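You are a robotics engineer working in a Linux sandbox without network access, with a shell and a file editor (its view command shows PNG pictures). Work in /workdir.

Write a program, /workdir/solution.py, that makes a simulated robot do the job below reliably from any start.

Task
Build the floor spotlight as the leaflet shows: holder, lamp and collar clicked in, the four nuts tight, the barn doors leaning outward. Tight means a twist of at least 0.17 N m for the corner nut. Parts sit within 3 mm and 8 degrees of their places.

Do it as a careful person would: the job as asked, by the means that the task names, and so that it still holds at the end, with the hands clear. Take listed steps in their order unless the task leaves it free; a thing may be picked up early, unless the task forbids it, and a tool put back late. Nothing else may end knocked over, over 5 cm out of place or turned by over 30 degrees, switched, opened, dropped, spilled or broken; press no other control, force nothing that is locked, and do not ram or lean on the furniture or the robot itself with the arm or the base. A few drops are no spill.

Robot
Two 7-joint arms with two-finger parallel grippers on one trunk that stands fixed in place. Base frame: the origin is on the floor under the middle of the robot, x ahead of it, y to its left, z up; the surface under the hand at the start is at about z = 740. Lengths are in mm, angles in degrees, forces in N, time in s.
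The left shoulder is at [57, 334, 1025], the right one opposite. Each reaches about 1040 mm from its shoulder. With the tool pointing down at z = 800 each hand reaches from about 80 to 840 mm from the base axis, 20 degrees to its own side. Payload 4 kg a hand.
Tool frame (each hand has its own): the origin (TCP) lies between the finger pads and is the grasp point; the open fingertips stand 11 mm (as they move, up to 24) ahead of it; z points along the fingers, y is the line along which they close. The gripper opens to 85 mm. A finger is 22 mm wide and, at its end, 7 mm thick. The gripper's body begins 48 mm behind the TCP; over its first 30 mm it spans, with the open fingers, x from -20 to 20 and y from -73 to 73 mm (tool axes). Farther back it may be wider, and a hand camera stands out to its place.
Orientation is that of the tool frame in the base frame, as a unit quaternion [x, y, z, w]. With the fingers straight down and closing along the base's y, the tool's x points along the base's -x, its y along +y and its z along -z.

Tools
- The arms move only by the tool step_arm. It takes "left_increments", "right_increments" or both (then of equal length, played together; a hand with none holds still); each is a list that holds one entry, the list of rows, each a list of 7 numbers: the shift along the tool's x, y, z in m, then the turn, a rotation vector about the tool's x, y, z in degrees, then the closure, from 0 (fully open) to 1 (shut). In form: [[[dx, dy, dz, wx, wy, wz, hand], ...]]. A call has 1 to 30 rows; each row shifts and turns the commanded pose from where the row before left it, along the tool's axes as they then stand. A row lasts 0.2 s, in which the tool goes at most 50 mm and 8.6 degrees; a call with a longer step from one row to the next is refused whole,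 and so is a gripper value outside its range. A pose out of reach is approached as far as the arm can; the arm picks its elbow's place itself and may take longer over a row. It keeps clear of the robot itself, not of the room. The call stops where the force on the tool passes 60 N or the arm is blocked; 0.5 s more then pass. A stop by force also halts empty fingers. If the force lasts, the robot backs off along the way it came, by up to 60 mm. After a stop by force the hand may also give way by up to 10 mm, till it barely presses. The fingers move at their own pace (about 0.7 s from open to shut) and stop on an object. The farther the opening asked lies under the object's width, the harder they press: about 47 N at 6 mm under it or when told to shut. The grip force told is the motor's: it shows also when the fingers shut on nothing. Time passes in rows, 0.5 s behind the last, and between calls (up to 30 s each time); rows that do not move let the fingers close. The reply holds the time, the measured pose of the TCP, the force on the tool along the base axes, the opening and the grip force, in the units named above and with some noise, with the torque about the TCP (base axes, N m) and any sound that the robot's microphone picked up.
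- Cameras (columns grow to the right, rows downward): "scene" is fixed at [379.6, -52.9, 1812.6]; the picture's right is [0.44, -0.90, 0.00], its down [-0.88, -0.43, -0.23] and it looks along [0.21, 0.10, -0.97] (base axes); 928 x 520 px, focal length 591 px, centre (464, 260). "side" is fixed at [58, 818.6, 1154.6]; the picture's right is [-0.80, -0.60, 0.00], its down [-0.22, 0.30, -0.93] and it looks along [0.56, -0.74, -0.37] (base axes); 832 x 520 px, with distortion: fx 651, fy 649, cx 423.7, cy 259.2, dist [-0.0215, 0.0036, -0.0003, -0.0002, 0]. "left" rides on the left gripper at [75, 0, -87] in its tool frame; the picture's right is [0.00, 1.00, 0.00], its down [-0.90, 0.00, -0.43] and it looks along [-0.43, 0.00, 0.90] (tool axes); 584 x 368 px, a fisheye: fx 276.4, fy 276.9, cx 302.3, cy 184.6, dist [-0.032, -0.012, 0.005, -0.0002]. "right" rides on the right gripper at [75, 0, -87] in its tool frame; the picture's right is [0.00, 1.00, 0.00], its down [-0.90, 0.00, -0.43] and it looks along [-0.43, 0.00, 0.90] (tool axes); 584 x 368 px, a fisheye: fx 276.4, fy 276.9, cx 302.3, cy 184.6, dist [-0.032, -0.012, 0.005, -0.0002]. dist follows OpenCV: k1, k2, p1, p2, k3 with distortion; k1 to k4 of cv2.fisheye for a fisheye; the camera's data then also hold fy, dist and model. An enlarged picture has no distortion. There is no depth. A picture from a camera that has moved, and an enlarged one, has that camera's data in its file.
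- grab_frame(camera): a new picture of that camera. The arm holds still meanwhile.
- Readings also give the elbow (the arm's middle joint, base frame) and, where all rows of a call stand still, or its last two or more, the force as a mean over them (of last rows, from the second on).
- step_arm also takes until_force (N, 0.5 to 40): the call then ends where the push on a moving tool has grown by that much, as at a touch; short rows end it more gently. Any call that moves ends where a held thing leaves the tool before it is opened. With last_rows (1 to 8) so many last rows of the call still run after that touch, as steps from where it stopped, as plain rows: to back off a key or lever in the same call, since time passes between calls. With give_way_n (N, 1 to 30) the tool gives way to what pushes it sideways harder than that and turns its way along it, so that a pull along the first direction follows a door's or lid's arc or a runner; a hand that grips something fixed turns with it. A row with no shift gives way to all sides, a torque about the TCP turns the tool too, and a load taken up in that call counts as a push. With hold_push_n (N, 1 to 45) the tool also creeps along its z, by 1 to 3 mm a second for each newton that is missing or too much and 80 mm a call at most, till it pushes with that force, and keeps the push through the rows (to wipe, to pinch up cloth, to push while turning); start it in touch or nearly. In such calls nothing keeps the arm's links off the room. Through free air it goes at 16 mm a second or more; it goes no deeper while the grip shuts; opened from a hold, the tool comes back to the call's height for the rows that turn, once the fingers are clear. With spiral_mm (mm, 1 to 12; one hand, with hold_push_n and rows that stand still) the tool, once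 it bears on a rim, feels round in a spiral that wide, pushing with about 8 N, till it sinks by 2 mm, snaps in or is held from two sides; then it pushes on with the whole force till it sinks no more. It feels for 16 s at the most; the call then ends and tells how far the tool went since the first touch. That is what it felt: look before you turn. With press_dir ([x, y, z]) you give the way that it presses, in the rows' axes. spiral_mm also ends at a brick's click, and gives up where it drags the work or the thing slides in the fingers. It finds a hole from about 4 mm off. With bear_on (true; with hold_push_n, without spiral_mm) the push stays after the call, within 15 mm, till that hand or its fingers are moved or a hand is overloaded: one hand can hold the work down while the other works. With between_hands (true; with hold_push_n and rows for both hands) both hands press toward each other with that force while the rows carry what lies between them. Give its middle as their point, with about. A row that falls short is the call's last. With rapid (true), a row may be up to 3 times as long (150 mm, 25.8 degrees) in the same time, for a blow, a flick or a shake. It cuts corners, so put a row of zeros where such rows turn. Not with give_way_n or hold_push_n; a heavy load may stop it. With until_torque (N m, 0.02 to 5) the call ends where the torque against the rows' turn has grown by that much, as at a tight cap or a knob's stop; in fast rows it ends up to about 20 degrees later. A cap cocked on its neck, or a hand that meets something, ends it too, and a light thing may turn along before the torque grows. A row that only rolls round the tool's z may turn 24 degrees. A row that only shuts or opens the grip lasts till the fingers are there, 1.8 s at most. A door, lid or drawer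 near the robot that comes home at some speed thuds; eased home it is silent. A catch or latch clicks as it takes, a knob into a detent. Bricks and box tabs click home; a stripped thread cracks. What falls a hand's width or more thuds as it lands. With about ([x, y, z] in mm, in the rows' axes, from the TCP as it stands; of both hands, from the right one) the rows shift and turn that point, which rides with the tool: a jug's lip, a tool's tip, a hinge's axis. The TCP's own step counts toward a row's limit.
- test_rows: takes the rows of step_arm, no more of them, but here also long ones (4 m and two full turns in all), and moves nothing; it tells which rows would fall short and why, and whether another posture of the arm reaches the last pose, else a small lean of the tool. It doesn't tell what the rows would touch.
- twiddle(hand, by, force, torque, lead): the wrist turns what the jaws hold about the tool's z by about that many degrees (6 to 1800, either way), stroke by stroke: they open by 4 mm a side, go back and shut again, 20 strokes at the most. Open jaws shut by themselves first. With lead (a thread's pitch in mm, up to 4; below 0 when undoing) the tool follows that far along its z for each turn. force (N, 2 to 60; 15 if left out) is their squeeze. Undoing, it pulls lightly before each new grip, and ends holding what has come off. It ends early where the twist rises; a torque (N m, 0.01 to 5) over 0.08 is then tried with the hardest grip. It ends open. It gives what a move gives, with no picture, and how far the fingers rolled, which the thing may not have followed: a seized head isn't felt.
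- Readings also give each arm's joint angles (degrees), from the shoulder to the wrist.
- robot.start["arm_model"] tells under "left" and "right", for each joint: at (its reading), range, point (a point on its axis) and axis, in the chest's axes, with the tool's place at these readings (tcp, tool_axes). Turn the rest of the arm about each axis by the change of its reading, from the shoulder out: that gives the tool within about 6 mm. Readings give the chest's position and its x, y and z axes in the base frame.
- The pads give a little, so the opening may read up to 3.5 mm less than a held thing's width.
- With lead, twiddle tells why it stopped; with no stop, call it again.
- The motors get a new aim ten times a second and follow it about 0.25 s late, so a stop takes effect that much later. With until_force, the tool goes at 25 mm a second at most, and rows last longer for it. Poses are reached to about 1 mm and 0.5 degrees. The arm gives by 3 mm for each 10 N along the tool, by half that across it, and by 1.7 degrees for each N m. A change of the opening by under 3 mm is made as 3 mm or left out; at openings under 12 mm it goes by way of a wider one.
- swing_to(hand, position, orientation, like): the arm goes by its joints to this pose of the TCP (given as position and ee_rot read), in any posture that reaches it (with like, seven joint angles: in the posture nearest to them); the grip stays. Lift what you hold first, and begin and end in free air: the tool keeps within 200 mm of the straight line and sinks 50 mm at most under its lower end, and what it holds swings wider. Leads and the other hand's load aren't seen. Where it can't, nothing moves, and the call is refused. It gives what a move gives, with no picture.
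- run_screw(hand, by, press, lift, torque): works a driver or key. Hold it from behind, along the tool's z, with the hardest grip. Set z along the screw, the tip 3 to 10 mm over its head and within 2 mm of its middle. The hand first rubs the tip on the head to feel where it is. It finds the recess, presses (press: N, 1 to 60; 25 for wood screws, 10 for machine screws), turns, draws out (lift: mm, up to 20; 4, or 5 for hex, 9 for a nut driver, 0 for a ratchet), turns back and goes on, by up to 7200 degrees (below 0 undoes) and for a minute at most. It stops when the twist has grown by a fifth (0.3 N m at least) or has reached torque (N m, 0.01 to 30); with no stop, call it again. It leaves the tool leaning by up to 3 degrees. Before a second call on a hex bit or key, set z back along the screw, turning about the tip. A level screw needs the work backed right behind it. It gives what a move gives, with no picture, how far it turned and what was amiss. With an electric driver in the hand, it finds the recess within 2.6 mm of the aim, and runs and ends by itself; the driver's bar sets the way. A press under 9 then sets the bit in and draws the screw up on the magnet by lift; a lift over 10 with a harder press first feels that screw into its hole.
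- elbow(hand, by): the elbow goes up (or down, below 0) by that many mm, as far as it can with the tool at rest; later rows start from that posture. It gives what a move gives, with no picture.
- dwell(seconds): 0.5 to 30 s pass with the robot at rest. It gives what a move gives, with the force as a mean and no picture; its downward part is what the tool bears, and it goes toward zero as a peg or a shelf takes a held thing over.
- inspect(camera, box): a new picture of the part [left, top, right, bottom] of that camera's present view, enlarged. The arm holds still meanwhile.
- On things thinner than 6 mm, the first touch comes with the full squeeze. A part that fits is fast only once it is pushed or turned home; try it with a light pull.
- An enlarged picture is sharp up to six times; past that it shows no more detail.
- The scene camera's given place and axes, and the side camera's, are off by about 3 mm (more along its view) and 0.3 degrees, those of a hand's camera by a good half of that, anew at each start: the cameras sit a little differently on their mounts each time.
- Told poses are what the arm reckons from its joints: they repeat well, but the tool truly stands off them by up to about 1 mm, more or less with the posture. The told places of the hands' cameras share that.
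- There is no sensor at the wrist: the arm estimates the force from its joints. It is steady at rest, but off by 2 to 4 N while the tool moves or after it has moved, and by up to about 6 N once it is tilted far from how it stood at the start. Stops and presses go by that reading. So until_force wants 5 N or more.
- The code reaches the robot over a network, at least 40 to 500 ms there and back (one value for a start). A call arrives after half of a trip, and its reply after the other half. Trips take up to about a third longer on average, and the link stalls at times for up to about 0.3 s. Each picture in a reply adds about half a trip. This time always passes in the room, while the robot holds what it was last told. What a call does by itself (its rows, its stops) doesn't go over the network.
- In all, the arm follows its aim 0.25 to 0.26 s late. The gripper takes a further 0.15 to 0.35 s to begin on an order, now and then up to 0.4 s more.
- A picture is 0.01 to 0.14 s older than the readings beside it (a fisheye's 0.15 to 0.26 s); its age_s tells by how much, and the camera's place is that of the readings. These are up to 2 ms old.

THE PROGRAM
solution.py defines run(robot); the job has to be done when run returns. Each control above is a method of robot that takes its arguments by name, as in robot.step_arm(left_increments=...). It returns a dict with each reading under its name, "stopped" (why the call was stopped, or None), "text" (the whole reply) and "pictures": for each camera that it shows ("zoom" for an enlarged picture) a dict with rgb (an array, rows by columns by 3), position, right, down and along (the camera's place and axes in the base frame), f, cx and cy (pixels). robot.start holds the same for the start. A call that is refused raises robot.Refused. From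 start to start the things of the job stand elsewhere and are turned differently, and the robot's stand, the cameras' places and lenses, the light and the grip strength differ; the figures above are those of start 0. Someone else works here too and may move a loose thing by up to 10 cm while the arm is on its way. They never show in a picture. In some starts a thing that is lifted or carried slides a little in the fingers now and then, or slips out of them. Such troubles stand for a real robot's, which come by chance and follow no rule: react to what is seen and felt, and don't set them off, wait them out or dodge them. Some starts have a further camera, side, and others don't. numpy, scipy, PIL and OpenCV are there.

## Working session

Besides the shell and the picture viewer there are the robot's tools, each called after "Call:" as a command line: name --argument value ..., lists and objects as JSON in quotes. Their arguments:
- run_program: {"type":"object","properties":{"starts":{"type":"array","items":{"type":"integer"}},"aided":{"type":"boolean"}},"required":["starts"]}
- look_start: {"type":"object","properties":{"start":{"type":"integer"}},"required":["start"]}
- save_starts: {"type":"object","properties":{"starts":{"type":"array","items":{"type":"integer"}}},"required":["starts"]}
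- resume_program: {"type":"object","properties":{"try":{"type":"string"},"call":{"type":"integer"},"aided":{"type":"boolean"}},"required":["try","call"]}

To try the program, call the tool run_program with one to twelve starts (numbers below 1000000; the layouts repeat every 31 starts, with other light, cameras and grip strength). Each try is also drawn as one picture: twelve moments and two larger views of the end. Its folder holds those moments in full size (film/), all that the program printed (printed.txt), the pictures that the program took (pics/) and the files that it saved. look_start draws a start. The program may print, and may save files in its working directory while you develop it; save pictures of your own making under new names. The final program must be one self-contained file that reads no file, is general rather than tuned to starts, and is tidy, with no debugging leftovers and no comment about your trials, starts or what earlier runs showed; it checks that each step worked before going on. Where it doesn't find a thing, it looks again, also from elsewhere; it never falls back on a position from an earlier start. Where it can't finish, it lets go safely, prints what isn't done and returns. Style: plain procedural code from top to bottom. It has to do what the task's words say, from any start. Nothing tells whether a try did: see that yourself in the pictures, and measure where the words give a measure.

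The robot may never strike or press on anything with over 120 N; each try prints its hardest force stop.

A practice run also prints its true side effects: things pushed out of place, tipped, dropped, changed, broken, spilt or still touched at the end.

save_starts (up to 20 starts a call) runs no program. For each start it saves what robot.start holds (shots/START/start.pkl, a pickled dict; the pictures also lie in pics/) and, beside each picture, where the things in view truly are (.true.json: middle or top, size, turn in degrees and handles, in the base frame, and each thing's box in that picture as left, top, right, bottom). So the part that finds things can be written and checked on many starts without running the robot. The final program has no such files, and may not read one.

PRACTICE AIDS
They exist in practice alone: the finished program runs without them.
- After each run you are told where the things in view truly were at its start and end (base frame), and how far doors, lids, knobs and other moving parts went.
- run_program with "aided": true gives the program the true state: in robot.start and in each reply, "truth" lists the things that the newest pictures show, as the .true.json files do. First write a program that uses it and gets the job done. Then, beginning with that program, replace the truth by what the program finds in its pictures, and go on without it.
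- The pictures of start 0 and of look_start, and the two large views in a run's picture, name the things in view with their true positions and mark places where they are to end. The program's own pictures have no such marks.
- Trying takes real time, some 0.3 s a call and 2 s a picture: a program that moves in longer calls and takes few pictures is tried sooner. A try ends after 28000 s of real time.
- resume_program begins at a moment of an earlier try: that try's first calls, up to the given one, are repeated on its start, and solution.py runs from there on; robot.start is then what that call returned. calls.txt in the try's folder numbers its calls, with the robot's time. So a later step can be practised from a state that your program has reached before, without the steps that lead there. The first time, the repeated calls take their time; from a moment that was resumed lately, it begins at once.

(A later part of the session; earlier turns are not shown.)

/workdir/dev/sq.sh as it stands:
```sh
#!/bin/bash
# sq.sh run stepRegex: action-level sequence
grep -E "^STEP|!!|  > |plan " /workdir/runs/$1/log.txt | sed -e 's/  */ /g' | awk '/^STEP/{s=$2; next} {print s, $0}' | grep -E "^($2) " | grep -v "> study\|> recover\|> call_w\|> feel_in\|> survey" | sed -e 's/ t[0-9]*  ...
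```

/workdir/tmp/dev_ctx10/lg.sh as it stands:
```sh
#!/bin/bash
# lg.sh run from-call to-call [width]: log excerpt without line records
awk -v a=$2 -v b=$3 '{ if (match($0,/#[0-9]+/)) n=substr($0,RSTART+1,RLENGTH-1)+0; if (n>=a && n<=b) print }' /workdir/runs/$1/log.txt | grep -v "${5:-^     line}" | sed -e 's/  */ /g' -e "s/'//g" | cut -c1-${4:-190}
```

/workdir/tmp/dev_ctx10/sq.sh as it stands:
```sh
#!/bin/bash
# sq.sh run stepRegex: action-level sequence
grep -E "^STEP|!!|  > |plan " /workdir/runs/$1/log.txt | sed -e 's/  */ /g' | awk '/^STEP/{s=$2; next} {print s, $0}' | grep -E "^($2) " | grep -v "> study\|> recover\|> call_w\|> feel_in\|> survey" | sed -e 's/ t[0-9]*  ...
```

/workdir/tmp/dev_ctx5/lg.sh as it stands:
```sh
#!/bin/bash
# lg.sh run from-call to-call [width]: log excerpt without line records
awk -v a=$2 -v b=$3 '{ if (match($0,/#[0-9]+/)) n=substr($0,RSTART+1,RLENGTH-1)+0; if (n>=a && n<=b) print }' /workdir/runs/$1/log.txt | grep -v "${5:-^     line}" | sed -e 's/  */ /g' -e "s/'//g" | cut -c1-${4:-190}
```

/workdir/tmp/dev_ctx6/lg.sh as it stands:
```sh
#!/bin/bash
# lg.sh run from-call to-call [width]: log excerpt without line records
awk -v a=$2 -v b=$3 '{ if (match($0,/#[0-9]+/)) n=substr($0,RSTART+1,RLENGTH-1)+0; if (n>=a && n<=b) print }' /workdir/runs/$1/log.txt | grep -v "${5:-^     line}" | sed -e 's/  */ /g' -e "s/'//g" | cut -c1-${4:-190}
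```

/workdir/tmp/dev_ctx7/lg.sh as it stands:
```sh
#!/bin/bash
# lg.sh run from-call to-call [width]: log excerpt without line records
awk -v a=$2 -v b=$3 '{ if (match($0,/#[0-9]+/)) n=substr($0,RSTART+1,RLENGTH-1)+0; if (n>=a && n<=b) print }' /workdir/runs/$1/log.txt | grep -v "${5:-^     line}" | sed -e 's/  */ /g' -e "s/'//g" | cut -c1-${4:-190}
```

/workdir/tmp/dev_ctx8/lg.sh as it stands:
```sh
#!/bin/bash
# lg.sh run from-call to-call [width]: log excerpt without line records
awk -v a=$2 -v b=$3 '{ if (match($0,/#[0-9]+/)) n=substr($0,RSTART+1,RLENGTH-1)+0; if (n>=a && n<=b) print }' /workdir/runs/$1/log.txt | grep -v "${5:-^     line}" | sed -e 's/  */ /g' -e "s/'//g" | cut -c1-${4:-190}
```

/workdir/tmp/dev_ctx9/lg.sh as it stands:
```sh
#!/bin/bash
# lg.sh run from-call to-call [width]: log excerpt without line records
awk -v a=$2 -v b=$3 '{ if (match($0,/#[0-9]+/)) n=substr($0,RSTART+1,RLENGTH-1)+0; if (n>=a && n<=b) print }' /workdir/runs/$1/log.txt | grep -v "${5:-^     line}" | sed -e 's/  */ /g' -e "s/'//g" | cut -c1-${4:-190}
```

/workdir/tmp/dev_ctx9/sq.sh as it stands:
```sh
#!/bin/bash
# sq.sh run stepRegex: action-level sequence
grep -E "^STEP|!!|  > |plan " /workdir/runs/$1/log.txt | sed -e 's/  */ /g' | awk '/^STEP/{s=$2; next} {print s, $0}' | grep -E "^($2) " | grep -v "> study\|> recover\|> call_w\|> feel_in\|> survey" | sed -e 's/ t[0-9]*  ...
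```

Call:
run_program --starts '[186,187,189,191,192,193,199,200,203,204,208,209]' --aided true

```text
start 186: the program ran to its end; ended at 2155 s after 1440 calls; force stops 0; side effects: none; picture: runs/037_start186/film.png
truly, at the start (base frame, mm): spotlight chassis middle [624.0, 108.0, 806.0], turned -72.0 degrees; reflector middle [621.0, 503.0, 755.0], turned 59.0 degrees; spill ring middle [886.0, 372.0, 750.0], turned 56.0 degrees; louvred panel middle [473.0, 249.0, 786.0], turned -77.0 degrees; plain panel middle [514.0, 259.0, 786.0], turned -77.0 degrees; louvred panel middle [555.0, 269.0, 786.0], turned -77.0 degrees; plain panel middle [596.0, 278.0, 786.0], turned -77.0 degrees; lens mount middle [743.0, -72.0, 755.0], turned -77.0 degrees; stepped lens middle [799.0, 79.0, 749.0], turned 167.0 degrees; amber filter middle [658.0, -283.0, 752.0], turned -155.0 degrees; barn door leaf middle [437.0, 162.0, 744.0], turned -72.0 degrees; barn door leaf middle [733.0, 290.0, 744.0], turned 31.0 degrees; barn door leaf middle [499.0, 63.0, 744.0], turned -175.0 degrees; barn door leaf middle [493.0, 487.0, 744.0], turned 9.0 degrees; lamp holder middle [421.0, 254.0, 752.0], turned -21.0 degrees; lamp capsule middle [747.0, 174.0, 747.0], turned 23.0 degrees
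truly, at the end (base frame, mm): spotlight chassis middle [624.0, 108.0, 806.0], turned -72.0 degrees; reflector middle [624.0, 108.0, 789.0], turned 1.0 degrees; spill ring middle [625.0, 108.0, 808.0], turned 12.0 degrees; louvred panel middle [581.0, 94.0, 814.0], turned -72.0 degrees; plain panel middle [638.0, 64.0, 814.0], turned 18.0 degrees; louvred panel middle [666.0, 121.0, 814.0], turned -72.0 degrees; plain panel middle [610.0, 150.0, 814.0], turned 18.0 degrees; lens mount middle [624.0, 108.0, 861.0], turned -73.0 degrees; stepped lens middle [624.0, 108.0, 870.0], turned 124.0 degrees; amber filter middle [624.0, 107.0, 892.0], turned -73.0 degrees; barn door leaf middle [637.0, 64.0, 901.0], turned -163.0 degrees; barn door leaf middle [580.0, 94.0, 901.0], turned 107.0 degrees; barn door leaf middle [668.0, 122.0, 901.0], turned -73.0 degrees; barn door leaf middle [610.0, 151.0, 901.0], turned 17.0 degrees; lamp holder middle [624.0, 108.0, 786.0], turned -112.0 degrees; lamp capsule middle [624.0, 108.0, 809.0], turned 67.0 degrees
The spotlight is built.
calls 1440 sim 2155 real 3012 cpu 106 steps 20

start 187: the program ran to its end; ended at 2582 s after 1491 calls; force stops 0; side effects: none; picture: runs/037_start187/film.png
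truly, at the start (base frame, mm): spotlight chassis middle [539.0, -51.0, 806.0], turned -112.0 degrees; reflector middle [709.0, 243.0, 755.0], turned 104.0 degrees; spill ring middle [868.0, 90.0, 750.0], turned 41.0 degrees; louvred panel middle [527.0, 113.0, 786.0], turned -103.0 degrees; plain panel middle [568.0, 103.0, 786.0], turned -103.0 degrees; louvred panel middle [609.0, 93.0, 786.0], turned -103.0 degrees; plain panel middle [650.0, 84.0, 786.0], turned -103.0 degrees; lens mount middle [637.0, -296.0, 755.0], turned -104.0 degrees; stepped lens middle [673.0, -421.0, 749.0], turned -148.0 degrees; amber filter middle [512.0, -380.0, 752.0], turned 143.0 degrees; barn door leaf middle [551.0, 340.0, 744.0], turned -140.0 degrees; barn door leaf middle [753.0, 380.0, 744.0], turned 49.0 degrees; barn door leaf middle [842.0, 239.0, 744.0], turned 171.0 degrees; barn door leaf middle [727.0, 44.0, 742.0], turned 27.0 degrees; lamp holder middle [677.0, -64.0, 752.0], turned 13.0 degrees; lamp capsule middle [532.0, 182.0, 747.0], turned -75.0 degrees
truly, at the end (base frame, mm): spotlight chassis middle [539.0, -51.0, 806.0], turned -112.0 degrees; reflector middle [539.0, -51.0, 789.0], turned -52.0 degrees; spill ring middle [540.0, -51.0, 808.0], turned 106.0 degrees; louvred panel middle [581.0, -69.0, 814.0], turned -112.0 degrees; plain panel middle [557.0, -10.0, 814.0], turned -22.0 degrees; louvred panel middle [498.0, -35.0, 814.0], turned -112.0 degrees; plain panel middle [523.0, -94.0, 814.0], turned -22.0 degrees; lens mount middle [540.0, -51.0, 861.0], turned -112.0 degrees; stepped lens middle [541.0, -51.0, 870.0], turned -110.0 degrees; amber filter middle [541.0, -51.0, 892.0], turned -112.0 degrees; barn door leaf middle [583.0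, -69.0, 901.0], turned -112.0 degrees; barn door leaf middle [558.0, -9.0, 901.0], turned -22.0 degrees; barn door leaf middle [523.0, -94.0, 901.0], turned 158.0 degrees; barn door leaf middle [498.0, -34.0, 901.0], turned 68.0 degrees; lamp holder middle [539.0, -51.0, 786.0], turned 7.0 degrees; lamp capsule middle [539.0, -51.0, 809.0], turned 176.0 degrees
The spotlight is built.
calls 1491 sim 2582 real 3443 cpu 127 steps 20

start 189: the program ran to its end; ended at 2588 s after 1749 calls; force stops 0; side effects: none; picture: runs/037_start189/film.png
truly, at the start (base frame, mm): spotlight chassis middle [519.0, 363.0, 806.0], turned -50.0 degrees; reflector middle [571.0, 571.0, 755.0], turned 69.0 degrees; spill ring middle [459.0, 755.0, 750.0], turned 172.0 degrees; louvred panel middle [371.0, 544.0, 786.0], turned -59.0 degrees; plain panel middle [407.0, 565.0, 786.0], turned -59.0 degrees; louvred panel middle [443.0, 587.0, 786.0], turned -59.0 degrees; plain panel middle [479.0, 608.0, 786.0], turned -59.0 degrees; lens mount middle [765.0, 341.0, 755.0], turned 36.0 degrees; stepped lens middle [683.0, 67.0, 749.0], turned 102.0 degrees; amber filter middle [708.0, 195.0, 752.0], turned -13.0 degrees; barn door leaf middle [431.0, 479.0, 744.0], turned 26.0 degrees; barn door leaf middle [287.0, 570.0, 744.0], turned -42.0 degrees; barn door leaf middle [559.0, 796.0, 744.0], turned -30.0 degrees; barn door leaf middle [328.0, 796.0, 744.0], turned -18.0 degrees; lamp holder middle [577.0, 892.0, 752.0], turned 127.0 degrees; lamp capsule middle [393.0, 661.0, 752.0], turned -66.0 degrees
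truly, at the end (base frame, mm): spotlight chassis middle [520.0, 363.0, 806.0], turned -50.0 degrees; reflector middle [520.0, 363.0, 789.0], turned 34.0 degrees; spill ring middle [520.0, 363.0, 808.0], turned 123.0 degrees; louvred panel middle [485.0, 334.0, 814.0], turned 130.0 degrees; plain panel middle [549.0, 328.0, 814.0], turned -140.0 degrees; louvred panel middle [554.0, 390.0, 814.0], turned 130.0 degrees; plain panel middle [491.0, 397.0, 814.0], turned -141.0 degrees; lens mount middle [520.0, 363.0, 861.0], turned 39.0 degrees; stepped lens middle [520.0, 363.0, 870.0], turned 144.0 degrees; amber filter middle [520.0, 363.0, 892.0], turned -50.0 degrees; barn door leaf middle [485.0, 334.0, 901.0], turned 130.0 degrees; barn door leaf middle [549.0, 327.0, 901.0], turned -140.0 degrees; barn door leaf middle [491.0, 398.0, 901.0], turned 40.0 degrees; barn door leaf middle [556.0, 392.0, 901.0], turned -50.0 degrees; lamp holder middle [520.0, 363.0, 786.0], turned 120.0 degrees; lamp capsule middle [520.0, 363.0, 809.0], turned -105.0 degrees
nut: the nut could not be gripped
nut: the nut could not be gripped
nut: the nut could not be gripped
nut: the nut could not be gripped
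leaf: the arm was stopped on its way
leaf: the leaf is not where it was
leaf: the leaf is not in its seat
leaf: the leaf is not in its seat
The spotlight is built.
calls 1749 sim 2588 real 3455 cpu 156 steps 20

start 191: the program ran to its end; ended at 2360 s after 1584 calls; force stops 0; side effects: none; picture: runs/037_start191/film.png
truly, at the start (base frame, mm): spotlight chassis middle [709.0, 21.0, 806.0], turned -82.0 degrees; reflector middle [777.0, 330.0, 755.0], turned -168.0 degrees; spill ring middle [1016.0, 340.0, 750.0], turned -137.0 degrees; louvred panel middle [584.0, 202.0, 786.0], turned -90.0 degrees; plain panel middle [626.0, 202.0, 786.0], turned -90.0 degrees; louvred panel middle [668.0, 201.0, 786.0], turned -90.0 degrees; plain panel middle [710.0, 201.0, 786.0], turned -90.0 degrees; lens mount middle [785.0, -265.0, 751.0], turned 106.0 degrees; stepped lens middle [677.0, -148.0, 749.0], turned 177.0 degrees; amber filter middle [585.0, -120.0, 752.0], turned 180.0 degrees; barn door leaf middle [599.0, 363.0, 752.0], turned 103.0 degrees; barn door leaf middle [532.0, 235.0, 747.0], turned 97.0 degrees; barn door leaf middle [755.0, 474.0, 744.0], turned 1.0 degrees; barn door leaf middle [708.0, 369.0, 743.0], turned -72.0 degrees; lamp holder middle [884.0, 141.0, 752.0], turned 9.0 degrees; lamp capsule middle [633.0, 438.0, 747.0], turned 155.0 degrees
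truly, at the end (base frame, mm): spotlight chassis middle [709.0, 21.0, 806.0], turned -82.0 degrees; reflector middle [709.0, 21.0, 789.0], turned -145.0 degrees; spill ring middle [709.0, 21.0, 808.0], turned -177.0 degrees; louvred panel middle [664.0, 15.0, 814.0], turned -82.0 degrees; plain panel middle [715.0, -24.0, 814.0], turned 8.0 degrees; louvred panel middle [753.0, 27.0, 814.0], turned -82.0 degrees; plain panel middle [703.0, 65.0, 814.0], turned 9.0 degrees; lens mount middle [709.0, 21.0, 861.0], turned 98.0 degrees; stepped lens middle [709.0, 21.0, 870.0], turned -147.0 degrees; amber filter middle [709.0, 22.0, 892.0], turned -82.0 degrees; barn door leaf middle [715.0, -24.0, 901.0], turned -172.0 degrees; barn door leaf middle [755.0, 28.0, 901.0], turned -82.0 degrees; barn door leaf middle [702.0, 67.0, 901.0], turned 8.0 degrees; barn door leaf middle [664.0, 15.0, 901.0], turned 98.0 degrees; lamp holder middle [709.0, 21.0, 786.0], turned -13.0 degrees; lamp capsule middle [709.0, 21.0, 809.0], turned -2.0 degrees
lamp: the lamp is not where it was
leaf: the arm was stopped on its way
leaf: the leaf is not where it was
leaf: the leaf has slipped
leaf: the leaf is not where it was
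The spotlight is built.
calls 1584 sim 2360 real 3225 cpu 124 steps 20

start 192: the program ran to its end; ended at 4138 s after 2523 calls; force stops 0; side effects: none; picture: runs/037_start192/film.png
truly, at the start (base frame, mm): spotlight chassis middle [617.0, 120.0, 806.0], turned -98.0 degrees; reflector middle [841.0, 377.0, 755.0], turned -66.0 degrees; spill ring middle [661.0, 520.0, 750.0], turned 119.0 degrees; louvred panel middle [519.0, 291.0, 786.0], turned -91.0 degrees; plain panel middle [561.0, 290.0, 786.0], turned -91.0 degrees; louvred panel middle [603.0, 290.0, 786.0], turned -91.0 degrees; plain panel middle [645.0, 289.0, 786.0], turned -91.0 degrees; lens mount middle [714.0, -102.0, 755.0], turned -3.0 degrees; stepped lens middle [775.0, 123.0, 749.0], turned -133.0 degrees; amber filter middle [526.0, -90.0, 752.0], turned -96.0 degrees; barn door leaf middle [777.0, 476.0, 744.0], turned -30.0 degrees; barn door leaf middle [554.0, 467.0, 749.0], turned -100.0 degrees; barn door leaf middle [447.0, 207.0, 744.0], turned -56.0 degrees; barn door leaf middle [705.0, 292.0, 744.0], turned 91.0 degrees; lamp holder middle [779.0, 200.0, 752.0], turned -48.0 degrees; lamp capsule middle [715.0, 418.0, 748.0], turned -5.0 degrees
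truly, at the end (base frame, mm): spotlight chassis middle [617.0, 120.0, 806.0], turned -98.0 degrees; reflector middle [617.0, 119.0, 789.0], turned -75.0 degrees; spill ring middle [617.0, 119.0, 808.0], turned 35.0 degrees; louvred panel middle [661.0, 114.0, 814.0], turned -98.0 degrees; plain panel middle [611.0, 74.0, 814.0], turned -8.0 degrees; louvred panel middle [572.0, 125.0, 814.0], turned -98.0 degrees; plain panel middle [623.0, 164.0, 814.0], turned -8.0 degrees; lens mount middle [616.0, 121.0, 861.0], turned 82.0 degrees; stepped lens middle [616.0, 121.0, 870.0], turned -171.0 degrees; amber filter middle [616.0, 120.0, 892.0], turned -97.0 degrees; barn door leaf middle [623.0, 166.0, 901.0], turned -8.0 degrees; barn door leaf middle [554.0, 467.0, 749.0], turned -100.0 degrees; barn door leaf middle [620.0, -72.0, 744.0], turned -95.0 degrees; barn door leaf middle [662.0, 115.0, 901.0], turned -98.0 degrees; lamp holder middle [617.0, 120.0, 786.0], turned -134.0 degrees; lamp capsule middle [617.0, 120.0, 809.0], turned 82.0 degrees
plain panel: the plain panel has slipped
plain panel: the plain panel is not where it was
collar: the arm was stopped on its way
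collar: the collar is not where it was
leaf: the arm was stopped on its way
leaf: the leaf is not where it was
leaf: the arm was stopped on its way
leaf: the leaf is not where it was
leaf: the leaf could not be gripped
leaf: the leaf could not be gripped
leaf: the leaf could not be gripped
leaf: the leaf could not be gripped
leaf: the leaf could not be gripped
leaf: the leaf could not be gripped
leaf: the leaf could not be gripped
leaf: the leaf could not be gripped
leaf: the leaf could not be gripped
leaf: the leaf could not be gripped
leaf: the leaf could not be gripped
leaf: the leaf could not be gripped
leaf: the leaf could not be gripped
leaf: the leaf could not be gripped
leaf: the leaf could not be gripped
leaf: the leaf could not be gripped
Not done: leaf, leaf
calls 2523 sim 4138 real 5197 cpu 451 steps 18

start 193: the program ran to its end; ended at 2201 s after 1467 calls; force stops 0; side effects: none; picture: runs/037_start193/film.png
truly, at the start (base frame, mm): spotlight chassis middle [594.0, -31.0, 806.0], turned -173.0 degrees; reflector middle [533.0, 431.0, 755.0], turned -76.0 degrees; spill ring middle [430.0, 174.0, 750.0], turned -152.0 degrees; louvred panel middle [492.0, 146.0, 786.0], turned -78.0 degrees; plain panel middle [533.0, 155.0, 786.0], turned -78.0 degrees; louvred panel middle [575.0, 164.0, 786.0], turned -78.0 degrees; plain panel middle [616.0, 172.0, 786.0], turned -78.0 degrees; lens mount middle [775.0, -180.0, 755.0], turned -78.0 degrees; stepped lens middle [655.0, -193.0, 749.0], turned -20.0 degrees; amber filter middle [543.0, -370.0, 752.0], turned 37.0 degrees; barn door leaf middle [602.0, 300.0, 747.0], turned -77.0 degrees; barn door leaf middle [726.0, 383.0, 744.0], turned -45.0 degrees; barn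 door leaf middle [612.0, 400.0, 744.0], turned -134.0 degrees; barn door leaf middle [410.0, 366.0, 744.0], turned -69.0 degrees; lamp holder middle [788.0, 103.0, 752.0], turned -125.0 degrees; lamp capsule middle [822.0, -44.0, 747.0], turned 5.0 degrees
truly, at the end (base frame, mm): spotlight chassis middle [594.0, -32.0, 806.0], turned -173.0 degrees; reflector middle [594.0, -32.0, 789.0], turned -54.0 degrees; spill ring middle [594.0, -33.0, 808.0], turned 156.0 degrees; louvred panel middle [600.0, -76.0, 814.0], turned -173.0 degrees; plain panel middle [638.0, -25.0, 814.0], turned -83.0 degrees; louvred panel middle [588.0, 13.0, 814.0], turned 7.0 degrees; plain panel middle [550.0, -38.0, 814.0], turned -83.0 degrees; lens mount middle [594.0, -32.0, 861.0], turned 7.0 degrees; stepped lens middle [593.0, -32.0, 870.0], turned 17.0 degrees; amber filter middle [593.0, -32.0, 892.0], turned -173.0 degrees; barn door leaf middle [548.0, -37.0, 901.0], turned 97.0 degrees; barn door leaf middle [589.0, 14.0, 901.0], turned 7.0 degrees; barn door leaf middle [639.0, -27.0, 901.0], turned -83.0 degrees; barn door leaf middle [598.0, -77.0, 901.0], turned -173.0 degrees; lamp holder middle [594.0, -32.0, 786.0], turned 167.0 degrees; lamp capsule middle [594.0, -32.0, 809.0], turned -63.0 degrees
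lamp: the lamp is not where it was
The spotlight is built.
calls 1467 sim 2201 real 3082 cpu 118 steps 20

start 199: the program ran to its end; ended at 2398 s after 1455 calls; force stops 0; side effects: none; picture: runs/037_start199/film.png
truly, at the start (base frame, mm): spotlight chassis middle [591.0, 249.0, 806.0], turned 91.0 degrees; reflector middle [613.0, 532.0, 755.0], turned -83.0 degrees; spill ring middle [764.0, 445.0, 750.0], turned -85.0 degrees; louvred panel middle [478.0, 411.0, 786.0], turned -77.0 degrees; plain panel middle [519.0, 420.0, 786.0], turned -77.0 degrees; louvred panel middle [560.0, 429.0, 786.0], turned -77.0 degrees; plain panel middle [601.0, 438.0, 786.0], turned -77.0 degrees; lens mount middle [813.0, 197.0, 747.0], turned 13.0 degrees; stepped lens middle [539.0, 74.0, 749.0], turned 159.0 degrees; amber filter middle [728.0, -21.0, 752.0], turned -39.0 degrees; barn door leaf middle [452.0, 706.0, 744.0], turned 50.0 degrees; barn door leaf middle [404.0, 441.0, 744.0], turned 101.0 degrees; barn door leaf middle [734.0, 628.0, 744.0], turned -94.0 degrees; barn door leaf middle [610.0, 711.0, 744.0], turned 117.0 degrees; lamp holder middle [383.0, 572.0, 752.0], turned 120.0 degrees; lamp capsule middle [464.0, 618.0, 747.0], turned 142.0 degrees
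truly, at the end (base frame, mm): spotlight chassis middle [591.0, 249.0, 806.0], turned 91.0 degrees; reflector middle [591.0, 249.0, 789.0], turned 171.0 degrees; spill ring middle [591.0, 250.0, 808.0], turned 141.0 degrees; louvred panel middle [546.0, 248.0, 814.0], turned -89.0 degrees; plain panel middle [591.0, 294.0, 814.0], turned 1.0 degrees; louvred panel middle [636.0, 249.0, 814.0], turned -89.0 degrees; plain panel middle [592.0, 203.0, 814.0], turned 0.0 degrees; lens mount middle [592.0, 249.0, 861.0], turned 1.0 degrees; stepped lens middle [592.0, 249.0, 870.0], turned -34.0 degrees; amber filter middle [592.0, 248.0, 892.0], turned 90.0 degrees; barn door leaf middle [546.0, 249.0, 901.0], turned 90.0 degrees; barn door leaf middle [637.0, 249.0, 901.0], turned -90.0 degrees; barn door leaf middle [592.0, 295.0, 901.0], turned 0.0 degrees; barn door leaf middle [591.0, 203.0, 901.0], turned -180.0 degrees; lamp holder middle [591.0, 249.0, 786.0], turned 37.0 degrees; lamp capsule middle [591.0, 249.0, 809.0], turned -143.0 degrees
holder: the holder is not where it was
The spotlight is built.
calls 1455 sim 2398 real 3228 cpu 106 steps 20

start 200: the program ran to its end; ended at 2492 s after 1547 calls; force stops 0; side effects: none; picture: runs/037_start200/film.png
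truly, at the start (base frame, mm): spotlight chassis middle [618.0, 6.0, 806.0], turned 14.0 degrees; reflector middle [707.0, 145.0, 755.0], turned -9.0 degrees; spill ring middle [647.0, 499.0, 750.0], turned -170.0 degrees; louvred panel middle [493.0, 214.0, 786.0], turned -86.0 degrees; plain panel middle [535.0, 217.0, 786.0], turned -86.0 degrees; louvred panel middle [577.0, 220.0, 786.0], turned -86.0 degrees; plain panel middle [619.0, 223.0, 786.0], turned -86.0 degrees; lens mount middle [709.0, -146.0, 755.0], turned -86.0 degrees; stepped lens middle [610.0, -392.0, 749.0], turned 94.0 degrees; amber filter middle [536.0, -310.0, 752.0], turned 45.0 degrees; barn door leaf middle [679.0, 351.0, 744.0], turned 68.0 degrees; barn door leaf middle [408.0, 341.0, 748.0], turned -140.0 degrees; barn door leaf middle [777.0, 419.0, 744.0], turned -70.0 degrees; barn door leaf middle [427.0, 233.0, 744.0], turned -5.0 degrees; lamp holder middle [461.0, -64.0, 752.0], turned -67.0 degrees; lamp capsule middle [746.0, 43.0, 747.0], turned -162.0 degrees
truly, at the end (base frame, mm): spotlight chassis middle [618.0, 6.0, 806.0], turned 14.0 degrees; reflector middle [619.0, 5.0, 789.0], turned -10.0 degrees; spill ring middle [619.0, 5.0, 808.0], turned 129.0 degrees; louvred panel middle [629.0, -37.0, 814.0], turned -166.0 degrees; plain panel middle [661.0, 17.0, 814.0], turned -76.0 degrees; louvred panel middle [607.0, 49.0, 814.0], turned 14.0 degrees; plain panel middle [574.0, -5.0, 814.0], turned -76.0 degrees; lens mount middle [619.0, 7.0, 861.0], turned 14.0 degrees; stepped lens middle [619.0, 7.0, 870.0], turned -131.0 degrees; amber filter middle [619.0, 7.0, 892.0], turned 14.0 degrees; barn door leaf middle [608.0, 51.0, 901.0], turned 14.0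 degrees; barn door leaf middle [663.0, 18.0, 901.0], turned -76.0 degrees; barn door leaf middle [574.0, -4.0, 901.0], turned 104.0 degrees; barn door leaf middle [629.0, -38.0, 901.0], turned -166.0 degrees; lamp holder middle [618.0, 6.0, 786.0], turned 81.0 degrees; lamp capsule middle [618.0, 6.0, 809.0], turned 163.0 degrees
mount: the arm was stopped on its way
mount: the mount is not where it was
leaf: the leaf could not be gripped
The spotlight is built.
calls 1547 sim 2492 real 3438 cpu 132 steps 20

start 203: the program ran to its end; ended at 2489 s after 1607 calls; force stops 0; side effects: none; picture: runs/037_start203/film.png
truly, at the start (base frame, mm): spotlight chassis middle [629.0, 180.0, 806.0], turned -78.0 degrees; reflector middle [621.0, 463.0, 755.0], turned 85.0 degrees; spill ring middle [619.0, 601.0, 750.0], turned -119.0 degrees; louvred panel middle [451.0, 297.0, 786.0], turned -77.0 degrees; plain panel middle [492.0, 307.0, 786.0], turned -77.0 degrees; louvred panel middle [533.0, 316.0, 786.0], turned -77.0 degrees; plain panel middle [574.0, 326.0, 786.0], turned -77.0 degrees; lens mount middle [667.0, -13.0, 753.0], turned 9.0 degrees; stepped lens middle [524.0, -62.0, 749.0], turned -96.0 degrees; amber filter middle [803.0, -159.0, 752.0], turned -22.0 degrees; barn door leaf middle [386.0, 313.0, 746.0], turned 25.0 degrees; barn door leaf middle [363.0, 533.0, 744.0], turned -113.0 degrees; barn door leaf middle [469.0, 424.0, 774.0], turned 103.0 degrees; barn door leaf middle [774.0, 505.0, 744.0], turned -151.0 degrees; lamp holder middle [739.0, 326.0, 752.0], turned -137.0 degrees; lamp capsule middle [744.0, 223.0, 747.0], turned 142.0 degrees
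truly, at the end (base frame, mm): spotlight chassis middle [628.0, 180.0, 806.0], turned -78.0 degrees; reflector middle [629.0, 180.0, 789.0], turned 82.0 degrees; spill ring middle [629.0, 180.0, 808.0], turned 176.0 degrees; louvred panel middle [672.0, 188.0, 814.0], turned -78.0 degrees; plain panel middle [638.0, 135.0, 814.0], turned 11.0 degrees; louvred panel middle [584.0, 171.0, 814.0], turned -79.0 degrees; plain panel middle [620.0, 224.0, 814.0], turned 11.0 degrees; lens mount middle [629.0, 180.0, 861.0], turned 11.0 degrees; stepped lens middle [628.0, 180.0, 870.0], turned 80.0 degrees; amber filter middle [628.0, 180.0, 892.0], turned -79.0 degrees; barn door leaf middle [674.0, 189.0, 901.0], turned -79.0 degrees; barn door leaf middle [619.0, 225.0, 901.0], turned 11.0 degrees; barn door leaf middle [637.0, 135.0, 901.0], turned -169.0 degrees; barn door leaf middle [584.0, 171.0, 901.0], turned 101.0 degrees; lamp holder middle [628.0, 180.0, 786.0], turned -97.0 degrees; lamp capsule middle [628.0, 180.0, 809.0], turned -131.0 degrees
leaf: the leaf is not where it was
leaf: the leaf is not where it was
The spotlight is built.
calls 1607 sim 2489 real 3474 cpu 334 steps 20

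start 204: the program ran to its end; ended at 2834 s after 1633 calls; force stops 0; side effects: none; picture: runs/037_start204/film.png
truly, at the start (base frame, mm): spotlight chassis middle [645.0, -25.0, 806.0], turned -102.0 degrees; reflector middle [788.0, 243.0, 755.0], turned 8.0 degrees; spill ring middle [966.0, 157.0, 750.0], turned -122.0 degrees; louvred panel middle [553.0, 159.0, 786.0], turned -95.0 degrees; plain panel middle [595.0, 155.0, 786.0], turned -95.0 degrees; louvred panel middle [636.0, 152.0, 786.0], turned -95.0 degrees; plain panel middle [678.0, 148.0, 786.0], turned -95.0 degrees; lens mount middle [731.0, -211.0, 755.0], turned 87.0 degrees; stepped lens middle [491.0, -56.0, 749.0], turned 86.0 degrees; amber filter middle [462.0, -389.0, 752.0], turned 171.0 degrees; barn door leaf middle [492.0, 126.0, 744.0], turned -172.0 degrees; barn door leaf middle [739.0, 409.0, 744.0], turned 66.0 degrees; barn door leaf middle [533.0, 373.0, 744.0], turned -35.0 degrees; barn door leaf middle [813.0, -10.0, 744.0], turned -77.0 degrees; lamp holder middle [896.0, 284.0, 752.0], turned 86.0 degrees; lamp capsule middle [462.0, 55.0, 747.0], turned 179.0 degrees
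truly, at the end (base frame, mm): spotlight chassis middle [645.0, -25.0, 806.0], turned -102.0 degrees; reflector middle [644.0, -25.0, 789.0], turned -94.0 degrees; spill ring middle [645.0, -25.0, 808.0], turned -148.0 degrees; louvred panel middle [688.0, -35.0, 814.0], turned -102.0 degrees; plain panel middle [655.0, 19.0, 814.0], turned -12.0 degrees; louvred panel middle [601.0, -16.0, 814.0], turned -102.0 degrees; plain panel middle [634.0, -69.0, 814.0], turned -12.0 degrees; lens mount middle [644.0, -24.0, 861.0], turned 168.0 degrees; stepped lens middle [644.0, -25.0, 870.0], turned 118.0 degrees; amber filter middle [644.0, -25.0, 892.0], turned -102.0 degrees; barn door leaf middle [654.0, 20.0, 901.0], turned -12.0 degrees; barn door leaf middle [689.0, -35.0, 901.0], turned -102.0 degrees; barn door leaf middle [634.0, -69.0, 901.0], turned 168.0 degrees; barn door leaf middle [599.0, -14.0, 901.0], turned 78.0 degrees; lamp holder middle [645.0, -25.0, 786.0], turned 89.0 degrees; lamp capsule middle [645.0, -25.0, 809.0], turned -139.0 degrees
reflector: the reflector is not where it was
ring: the arm was stopped on its way
ring: the ring is not where it was
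plain panel: the plain panel has slipped
plain panel: the plain panel is not where it was
leaf: the arm was stopped on its way
leaf: the leaf is not where it was
The spotlight is built.
calls 1633 sim 2834 real 3750 cpu 126 steps 20

start 208: the program ran to its end; ended at 3946 s after 2375 calls; force stops 0; side effects: none; picture: runs/037_start208/film.png
truly, at the start (base frame, mm): spotlight chassis middle [663.0, -74.0, 806.0], turned -103.0 degrees; reflector middle [494.0, 180.0, 755.0], turned -56.0 degrees; spill ring middle [832.0, 268.0, 750.0], turned 87.0 degrees; louvred panel middle [576.0, 147.0, 786.0], turned -105.0 degrees; plain panel middle [616.0, 136.0, 786.0], turned -105.0 degrees; louvred panel middle [657.0, 125.0, 786.0], turned -105.0 degrees; plain panel middle [698.0, 115.0, 786.0], turned -105.0 degrees; lens mount middle [668.0, -267.0, 755.0], turned 128.0 degrees; stepped lens middle [472.0, -253.0, 749.0], turned -111.0 degrees; amber filter middle [787.0, -114.0, 752.0], turned 9.0 degrees; barn door leaf middle [777.0, 188.0, 744.0], turned -166.0 degrees; barn door leaf middle [710.0, 383.0, 744.0], turned 78.0 degrees; barn door leaf middle [817.0, 35.0, 744.0], turned 174.0 degrees; barn door leaf middle [641.0, 210.0, 751.0], turned 53.0 degrees; lamp holder middle [468.0, -37.0, 752.0], turned 175.0 degrees; lamp capsule middle [489.0, 7.0, 747.0], turned -137.0 degrees
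truly, at the end (base frame, mm): spotlight chassis middle [663.0, -75.0, 806.0], turned -103.0 degrees; reflector middle [663.0, -74.0, 789.0], turned 21.0 degrees; spill ring middle [663.0, -75.0, 808.0], turned 73.0 degrees; louvred panel middle [706.0, -84.0, 814.0], turned -103.0 degrees; plain panel middle [672.0, -30.0, 814.0], turned 167.0 degrees; louvred panel middle [619.0, -65.0, 814.0], turned -103.0 degrees; plain panel middle [652.0, -119.0, 814.0], turned -13.0 degrees; lens mount middle [663.0, -75.0, 861.0], turned 167.0 degrees; stepped lens middle [664.0, -75.0, 870.0], turned 71.0 degrees; amber filter middle [663.0, -76.0, 892.0], turned -103.0 degrees; barn door leaf middle [673.0, -30.0, 901.0], turned -13.0 degrees; barn door leaf middle [708.0, -86.0, 901.0], turned -103.0 degrees; barn door leaf middle [618.0, -65.0, 901.0], turned 77.0 degrees; barn door leaf middle [635.0, 197.0, 744.0], turned 65.0 degrees; lamp holder middle [663.0, -75.0, 786.0], turned 120.0 degrees; lamp capsule middle [663.0, -75.0, 809.0], turned -23.0 degrees
louvred panel: the louvred panel has slipped
louvred panel: the louvred panel is not where it was
leaf: the leaf is not in its seat
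leaf: the leaf is not where it was
leaf: the leaf is not where it was
leaf: the leaf is not where it was
leaf: no leaf is to be seen
calls 2375 sim 3946 real 5417 cpu 719 steps 19

start 209: the program ran to its end; ended at 3424 s after 2175 calls; force stops 0; side effects: none; picture: runs/037_start209/film.png
truly, at the start (base frame, mm): spotlight chassis middle [564.0, -5.0, 806.0], turned 58.0 degrees; reflector middle [865.0, 213.0, 755.0], turned 111.0 degrees; spill ring middle [549.0, 461.0, 750.0], turned -179.0 degrees; louvred panel middle [522.0, 166.0, 786.0], turned -98.0 degrees; plain panel middle [565.0, 164.0, 786.0], turned -98.0 degrees; louvred panel middle [607.0, 158.0, 786.0], turned -98.0 degrees; plain panel middle [648.0, 152.0, 786.0], turned -98.0 degrees; lens mount middle [692.0, -212.0, 754.0], turned 91.0 degrees; stepped lens middle [514.0, -465.0, 749.0], turned 65.0 degrees; amber filter middle [734.0, -99.0, 752.0], turned -168.0 degrees; barn door leaf middle [443.0, 61.0, 744.0], turned 79.0 degrees; barn door leaf middle [539.0, 234.0, 753.0], turned 161.0 degrees; barn door leaf middle [844.0, 387.0, 744.0], turned 150.0 degrees; barn door leaf middle [746.0, 86.0, 744.0], turned 91.0 degrees; lamp holder middle [454.0, 154.0, 752.0], turned 65.0 degrees; lamp capsule middle [717.0, 166.0, 748.0], turned 155.0 degrees
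truly, at the end (base frame, mm): spotlight chassis middle [564.0, -4.0, 806.0], turned 58.0 degrees; reflector middle [565.0, -4.0, 789.0], turned 94.0 degrees; spill ring middle [565.0, -5.0, 808.0], turned 73.0 degrees; louvred panel middle [525.0, 20.0, 814.0], turned -122.0 degrees; plain panel middle [588.0, 33.0, 814.0], turned -32.0 degrees; louvred panel middle [602.0, -29.0, 814.0], turned -122.0 degrees; plain panel middle [540.0, -43.0, 814.0], turned -32.0 degrees; lens mount middle [564.0, -4.0, 861.0], turned 147.0 degrees; stepped lens middle [564.0, -4.0, 870.0], turned -165.0 degrees; amber filter middle [564.0, -4.0, 892.0], turned 56.0 degrees; barn door leaf middle [539.0, -42.0, 901.0], turned 147.0 degrees; barn door leaf middle [589.0, 35.0, 901.0], turned -33.0 degrees; barn door leaf middle [603.0, -29.0, 901.0], turned -123.0 degrees; barn door leaf middle [526.0, 21.0, 901.0], turned 57.0 degrees; lamp holder middle [564.0, -4.0, 786.0], turned -57.0 degrees; lamp capsule middle [564.0, -4.0, 809.0], turned -110.0 degrees
ring: the ring has slipped
ring: the ring is not where it was
nut: the nut is not where it was
collar: the arm was stopped on its way
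collar: the collar is not where it was
leaf: there is no way to take a leaf to its seat
leaf: the leaf will not go in
The spotlight is built.
calls 2175 sim 3424 real 4203 cpu 187 steps 20
```

```bash
cd /workdir; dev/sq.sh 037_start192 "1[78]" 4500
```

```text
plan 8.9 r L6 w30 g25 gc1.3 taken w3;refine #1422;plan 5.9 r L7 w30 g25 gc1.3 taken w3;pick_up #1424;!! the leaf could not be gripped;make_sure #1434;plan 10.9 r L6 w30 g25 gc1.3 taken w3;refine #1461;plan 7.9 r L7 w30 g25 gc1.3 taken w3;pick_up #1463;!! the leaf could not be gripped;make_sure #1473;plan 14.0 l L35 w30 g25 gc1.2 down:l L35 w30 g25 gc1.2;refine #1494;plan 11.0 l L35 w30 g25 gc1.2 down:l L35 w30 g25 gc1.2;pick_up #1496;plan 10.3 l L180 w30 g0 gc1.2 down:l L33 w30 g25 gc1.2;set_down #1507;make_sure #1514;plan 8.8 r L20 w30 g25 gc1.4 taken w3;refine #1534;plan 5.8 r L20 w30 g25 gc1.4 taken w3;pick_up #1536;plan 5.6 r L180 w30 g0 gc1.4 taken w3;pass_over #1547;plan 0.0 last:l L25 w3 g17 gc0.9;put_home #1567;check_seat #1593;plan 8.8 r L6 w30 g25 gc1.3 taken w3;refine #1604;plan 5.8 r L7 w30 g25 gc1.3 taken w3;pick_up #1606;!! the leaf could not be gripped;make_sure #1616;plan 10.8 r L6 w30 g25 gc1.3 taken w3;refine #1642;plan 7.8 r L7 w30 g25 gc1.3 taken w3;pick_up #1644;!! the leaf could not be gripped;make_sure #1654;plan 20.4 r L0 w12 g0 gc0.0 slide [-18.0 21.4 0.0];refine #1680;plan 17.4 r L0 w12 g0 gc0.0 slide [-14.0 24.2 0.0];slide_clear #1682;make_sure #1690;plan 20.4 r L0 w12 g0 gc0.0 slide [-24.2 14.0 0.0];refine #1707;plan 17.4 r L0 w12 g0 gc0.0 slide [-24.2 14.0 0.0];slide_clear #1709;make_sure #1717;plan 20.4 r L0 w12 g0 gc0.0 slide [0.0 28.0 0.0];refine #1733;plan 17.4 r L0 w12 g0 gc0.0 slide [0.0 28.0 0.0];slide_clear #1735;make_sure #1743;plan 12.8 r L9 w30 g25 gc1.3 taken w3;refine #1759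;plan 9.4 r L9 w30 g25 gc1.3 taken w3;pick_up #1761;!! the leaf could not be gripped;make_sure #1771;plan 13.9 l L27 w30 g25 gc1.5 down:l L30 w30 g25 gc1.5;refine #1793;plan 10.8 l L27 w30 g25 gc1.5 down:l L30 w30 g25 gc1.5;pick_up #1795;!! the leaf could not be gripped;make_sure #1805;plan 20.4 r L0 w12 g0 gc0.0 slide [-28.0 0.0 0.0];refine #1826;plan 17.4 r L0 w12 g0 gc0.0 slide [-28.0 0.0 0.0];slide_clear #1828;make_sure #1836;plan 10.9 r L6 w30 g25 gc1.8 taken w3;refine #1862;plan 7.9 r L6 w30 g25 gc1.8 taken w3;pick_up #1864;!! the leaf could not be gripped;make_sure #1874;plan 20.4 r L0 w12 g0 gc0.0 slide [28.0 0.0 0.0];refine #1900;plan 17.4 r L0 w12 g0 gc0.0 slide [28.0 0.0 0.0];slide_clear #1902;make_sure #1910;plan 20.4 r L0 w12 g0 gc0.0 slide [-24.2 -14.0 0.0];refine #1934;plan 17.4 r L0 w12 g0 gc0.0 slide [-24.2 -14.0 0.0];slide_clear #1936;make_sure #1944;plan 12.9 r L6 w30 g25 gc1.8 taken w3;refine #1968;plan 9.9 r L6 w30 g25 gc1.8 taken w3;pick_up #1970;!! the leaf could not be gripped;make_sure #1980;plan 20.4 r L0 w12 g0 gc0.0 slide [24.2 14.0 0.0];refine #2005;plan 17.4 r L0 w12 g0 gc0.0 slide [24.2 14.0 0.0];slide_clear #2007;make_sure #2015;plan 20.4 r L0 w12 g0 gc0.0 slide [-14.0 -24.2 0.0];refine #2042;plan 17.4 r L0 w12 g0 gc0.0 slide [-14.0 -24.2 0.0];slide_clear #2044;make_sure #2052;plan 13.2 r L0 w31 g25 gc6.1 taken w3;refine #2079;plan 10.2 r L0 w31 g25 gc6.1 taken w3;pick_up #2081;!! the leaf could not be gripped;make_sure #2091;plan 20.4 r L0 w12 g0 gc0.0 slide [-0.0 -28.0 0.0];refine #2116;plan 17.4 r L0 w12 g0 gc0.0 slide [14.0 24.2 0.0];slide_clear #2118;make_sure #2126;plan 13.8 r L0 w31 g25 gc6.7 taken w3;refine #2142;plan 10.8 r L0 w31 g25 gc6.7 taken w3;pick_up #2144;!! the leaf could not be gripped;make_sure #2154;plan 20.4 r L0 w12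 g0 gc0.0 slide [-0.0 -28.0 0.0];refine #2181;plan 17.4 r L0 w12 g0 gc0.0 slide [-0.0 -28.0 0.0];slide_clear #2183;make_sure #2191;plan 20.4 r L0 w12 g0 gc0.0 slide [14.0 -24.2 0.0];refine #2217;plan 17.4 r L0 w12 g0 gc0.0 slide [14.0 -24.2 0.0];slide_clear #2219;make_sure #2227;plan 14.3 r L8 w30 g25 gc1.1 taken w3;refine #2251;plan 11.3 r L8 w30 g25 gc1.1 taken w3;pick_up #2253;!! the leaf could not be gripped;make_sure #2263;plan 20.4 r L0 w12 g0 gc0.0 slide [24.2 -14.0 0.0];refine #2289;plan 17.4 r L0 w12 g0 gc0.0 slide [24.2 -14.0 0.0];slide_clear #2291;make_sure #2299;plan 14.9 r L6 w30 g25 gc1.8 taken w3;refine #2324;plan 11.9 r L6 w30 g25 gc1.8 taken w3;pick_up #2326;!! the leaf could not be gripped;make_sure #2336;plan 15.1 l L48 w30 g25 gc1.3 down:l L48 w30 g25 gc1.3;refine #2357;plan 12.1 l L48 w30 g25 gc1.3 down:l L48 w30 g25 gc1.3;pick_up #2359;!! the leaf could not be gripped;make_sure #2369;plan 22.4 r L0 w12 g0 gc0.0 slide [0.0 28.0 0.0];refine #2391;plan 19.4 r L0 w12 g0 gc0.0 slide [0.0 28.0 0.0];slide_clear #2393;make_sure #2401;plan 22.4 r L0 w12 g0 gc0.0 slide [-14.0 24.2 0.0];refine #2417;plan 19.4 r L0 w12 g0 gc0.0 slid
```

```bash
cd /workdir && dev/sq.sh 037_start208 "19" 2500
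```

```text
plan 27.4 l L0 w12 g0 gc0.0 slide [26.3 -9.6 0.0];refine #1531;plan 24.4 l L0 w12 g0 gc0.0 slide [26.3 -9.6 0.0];slide_clear #1533;make_sure #1542;plan 27.5 l L0 w12 g0 gc0.0 slide [-27.6 4.9 0.0];refine #1558;plan 24.5 l L0 w12 g0 gc0.0 slide [-26.3 9.6 0.0];slide_clear #1560;make_sure #1568;plan 27.9 l L0 w12 g0 gc0.0 slide [-27.6 -4.9 0.0];refine #1584;plan 24.8 l L0 w12 g0 gc0.0 slide [-27.6 -4.9 0.0];slide_clear #1586;make_sure #1594;plan 30.7 l L0 w12 g0 gc0.0 slide [26.3 9.6 0.0];refine #1620;plan 27.5 l L0 w12 g0 gc0.0 slide [26.3 9.6 0.0];slide_clear #1622;make_sure #1630;plan 30.9 l L0 w12 g0 gc0.0 slide [-18.0 21.4 0.0];refine #1646;plan 28.4 l L0 w12 g0 gc0.0 slide [-18.0 21.4 0.0];refine #1651;plan 27.8 l L0 w12 g0 gc0.0 slide [-18.0 21.4 0.0];slide_clear #1653;make_sure #1661;plan 31.4 l L0 w12 g0 gc0.0 slide [26.3 -9.6 0.0];refine #1677;plan 28.4 l L0 w12 g0 gc0.0 slide [26.3 -9.6 0.0];slide_clear #1679;make_sure #1687;!! the leaf is not where it was;seek #1714;make_sure #1726;!! the leaf is not where it was;seek #1754;make_sure #2037;!! the leaf is not where it was;seek #2064;!! no leaf is to be seen;
```

```bash
cd /workdir && dev/lg.sh 037_start192 1422 1436 200 | head -16; grep -A14 "> pick_up" runs/037_start192/log.txt | sed -n '/#1424/,$p' | grep -E "until_force|shut|truth" | cut -c1-140 | head -50; ls runs/037_start192 | grep -E "^o(142|146|150|154)"
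```

```text
 > refine #1422 t2230 real3066
 locate leaf 0.84 at [670.1 -95.9 747.7] moved [-1.4 0.7 -0.3] [0.0 -0.5 0.2] o1424_242.jpg 0.1s
 truth off [1.9 -0.1 1.3] tilt 104 mine 105 yaw -37.0 mine -37
STEP 17 leaf #1424
 plan 5.9 first:right lean7 w30 gap25 gc1.3 taken w3 1.6s
 > pick_up #1424 t2232 real3069
 travel right [681.2 -71.5 797.8] ways 1 lack 0 err [0.7 0.2 0.0] [0.2 -0.0 0.0] q [ 32 62 19 51 -12 67 34] 1s
 locate leaf 0.56 at [670.1 -95.9 747.6] moved [-0.0 -0.0 -0.0] [-0.0 -0.0 0.0] o1429_243.jpg 0.1s
 truth off [1.9 -0.1 1.4] tilt 104 mine 105 yaw -37.0 mine -37
 #1431 t2240 step_arm {until_force: 8} [682.6 -73.8 772.2] F [0.8 -1.8 2.7] w 37.9 stopped in row 6 (right hand): the force on the tool changed by as much as was asked; the commanded pose now lies on 
 !! pick_up the leaf could not be gripped
 > recover #1433 t2242 real3078
STEP 17 leaf #1434
 > make_sure #1434 t2245 real3080
 > study #1434 t2245 real3080
 elbow right [-54.4, 18.6, 20.7, 102.4, -7.4, 60.6, 7.9]
        truth off [1.9 -0.1 1.4] tilt 104 mine 105 yaw -37.0 mine -37
   #1431 t2240 step_arm {'until_force': 8} [682.6 -73.8 772.2] F [0.8 -1.8 2.7] w 37.9 stopped in row 6 (right hand): the force on the tool 
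        truth off [1.8 -0.0 1.1] tilt 104 mine 105 yaw -37.0 mine -37
   #1470 t2306 step_arm {'until_force': 8} [683.2 -73.7 772.1] F [0.1 -1.4 6.9] w 38.4 
        truth off [0.3 -0.1 -0.3] tilt 114 mine 114 yaw -30.0 mine -30
   #1503 t2366 step_arm {'until_force': 8} [782.9 488.6 764.8] F [-0.3 0.2 -0.4] w 38.4 
   shut left 30.0 F [-0.5 0.3 1.3]
        truth off [1.0 0.4 0.3] tilt 114 mine 116 yaw -29.0 mine -30
        truth off [1.0 -1.2 -0.2] tilt 114 mine 114 yaw -178.0 mine -178
   #1543 t2438 step_arm {'until_force': 8} [578.6 -283.3 765.3] F [0.2 0.4 1.2] w 38.4 
   shut right 30.0 F [0.0 0.3 1.3]
        truth off [0.9 -0.7 -0.1] tilt 114 mine 114 yaw -178.0 mine -178
        truth off [1.8 -0.3 1.4] tilt 104 mine 105 yaw -37.0 mine -37
   #1613 t2540 step_arm {'until_force': 8} [683.8 -73.5 772.1] F [-0.4 -0.5 1.6] w 37.9 stopped in row 6 (right hand): the force on the tool
        truth off [1.7 -0.1 1.3] tilt 104 mine 105 yaw -37.0 mine -37
   #1651 t2603 step_arm {'until_force': 8} [683.9 -73.8 772.5] F [-2.2 -1.4 2.5] w 37.9 stopped in row 6 (right hand): the force on the tool
        truth off [1.4 -0.7 0.7] tilt 110 mine 110 yaw -69.0 mine -69
   #1768 t2786 step_arm {'until_force': 8} [672.0 -71.4 772.6] F [-0.5 -0.7 3.3] w 37.9 stopped in row 6 (right hand): the force on the tool
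        truth off [0.0 -0.1 -0.1] tilt 110 mine 110 yaw -69.0 mine -69
   #1802 t2838 step_arm {'until_force': 8} [663.7 -77.3 776.0] F [0.9 -1.3 1.3] w 37.9 stopped in row 5 (left hand): the force on the tool c
        truth off [1.2 -0.2 -0.2] tilt 114 mine 114 yaw -71.0 mine -71
   #1871 t2957 step_arm {'until_force': 8} [658.1 -72.5 769.7] F [0.4 -2.5 2.3] w 37.6 stopped in row 6 (right hand): the force on the tool 
        truth off [1.9 -0.7 -0.3] tilt 114 mine 114 yaw -74.0 mine -74
   #1977 t3151 step_arm {'until_force': 8} [652.8 -85.3 770.1] F [-3.1 -1.4 8.9] w 38.4 
        truth off [0.7 0.2 -0.1] tilt 114 mine 114 yaw -74.0 mine -74
   #2088 t3353 step_arm {'until_force': 8} [671.2 -78.5 768.7] F [0.5 -2.3 9.4] w 40.4 
        truth off [1.5 -0.7 -0.1] tilt 114 mine 114 yaw -74.0 mine -74
   #2151 t3460 step_arm {'until_force': 8} [674.3 -71.0 769.8] F [-0.1 -1.1 3.1] w 39.1 stopped in row 5 (right hand): the force on the tool
        truth off [1.3 -0.5 0.0] tilt 114 mine 115 yaw -75.0 mine -75
   #2260 t3666 step_arm {'until_force': 8} [666.4 -77.3 770.6] F [-0.5 -1.9 10.2] w 38.4 
        truth off [1.4 -0.5 -0.3] tilt 114 mine 114 yaw -75.0 mine -75
   #2333 t3803 step_arm {'until_force': 8} [675.3 -74.9 770.7] F [-0.5 -2.5 2.1] w 37.9 stopped in row 6 (right hand): the force on the tool
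        truth off [0.5 0.2 -0.5] tilt 114 mine 114 yaw -75.0 mine -76
   #2366 t3860 step_arm {'until_force': 8} [646.8 -83.0 771.1] F [1.9 -0.1 -0.5] w 38.4 stopped in row 5 (left hand): the force on the tool 
        truth off [1.5 0.1 -0.3] tilt 114 mine 114 yaw -80.0 mine -80
   #2452 t4010 step_arm {'until_force': 8} [662.4 -75.5 772.0] F [-0.7 -2.7 2.1] w 39.1 stopped in row 5 (right hand): the force on the tool
        truth off [1.3 0.3 -0.2] tilt 114 mine 114 yaw -95.0 mine -95
   #2517 t4128 step_arm {'until_force': 8} [644.2 -74.2 770.4] F [-2.3 -2.0 3.0] w 39.1 stopped in row 5 (right hand): the force on the tool
o1424_242.jpg
o1429_243.jpg
o1463_244.jpg
o1468_245.jpg
o1501_247.jpg
o1507_248.jpg
o1541_250.jpg
o1547_251.jpg
```

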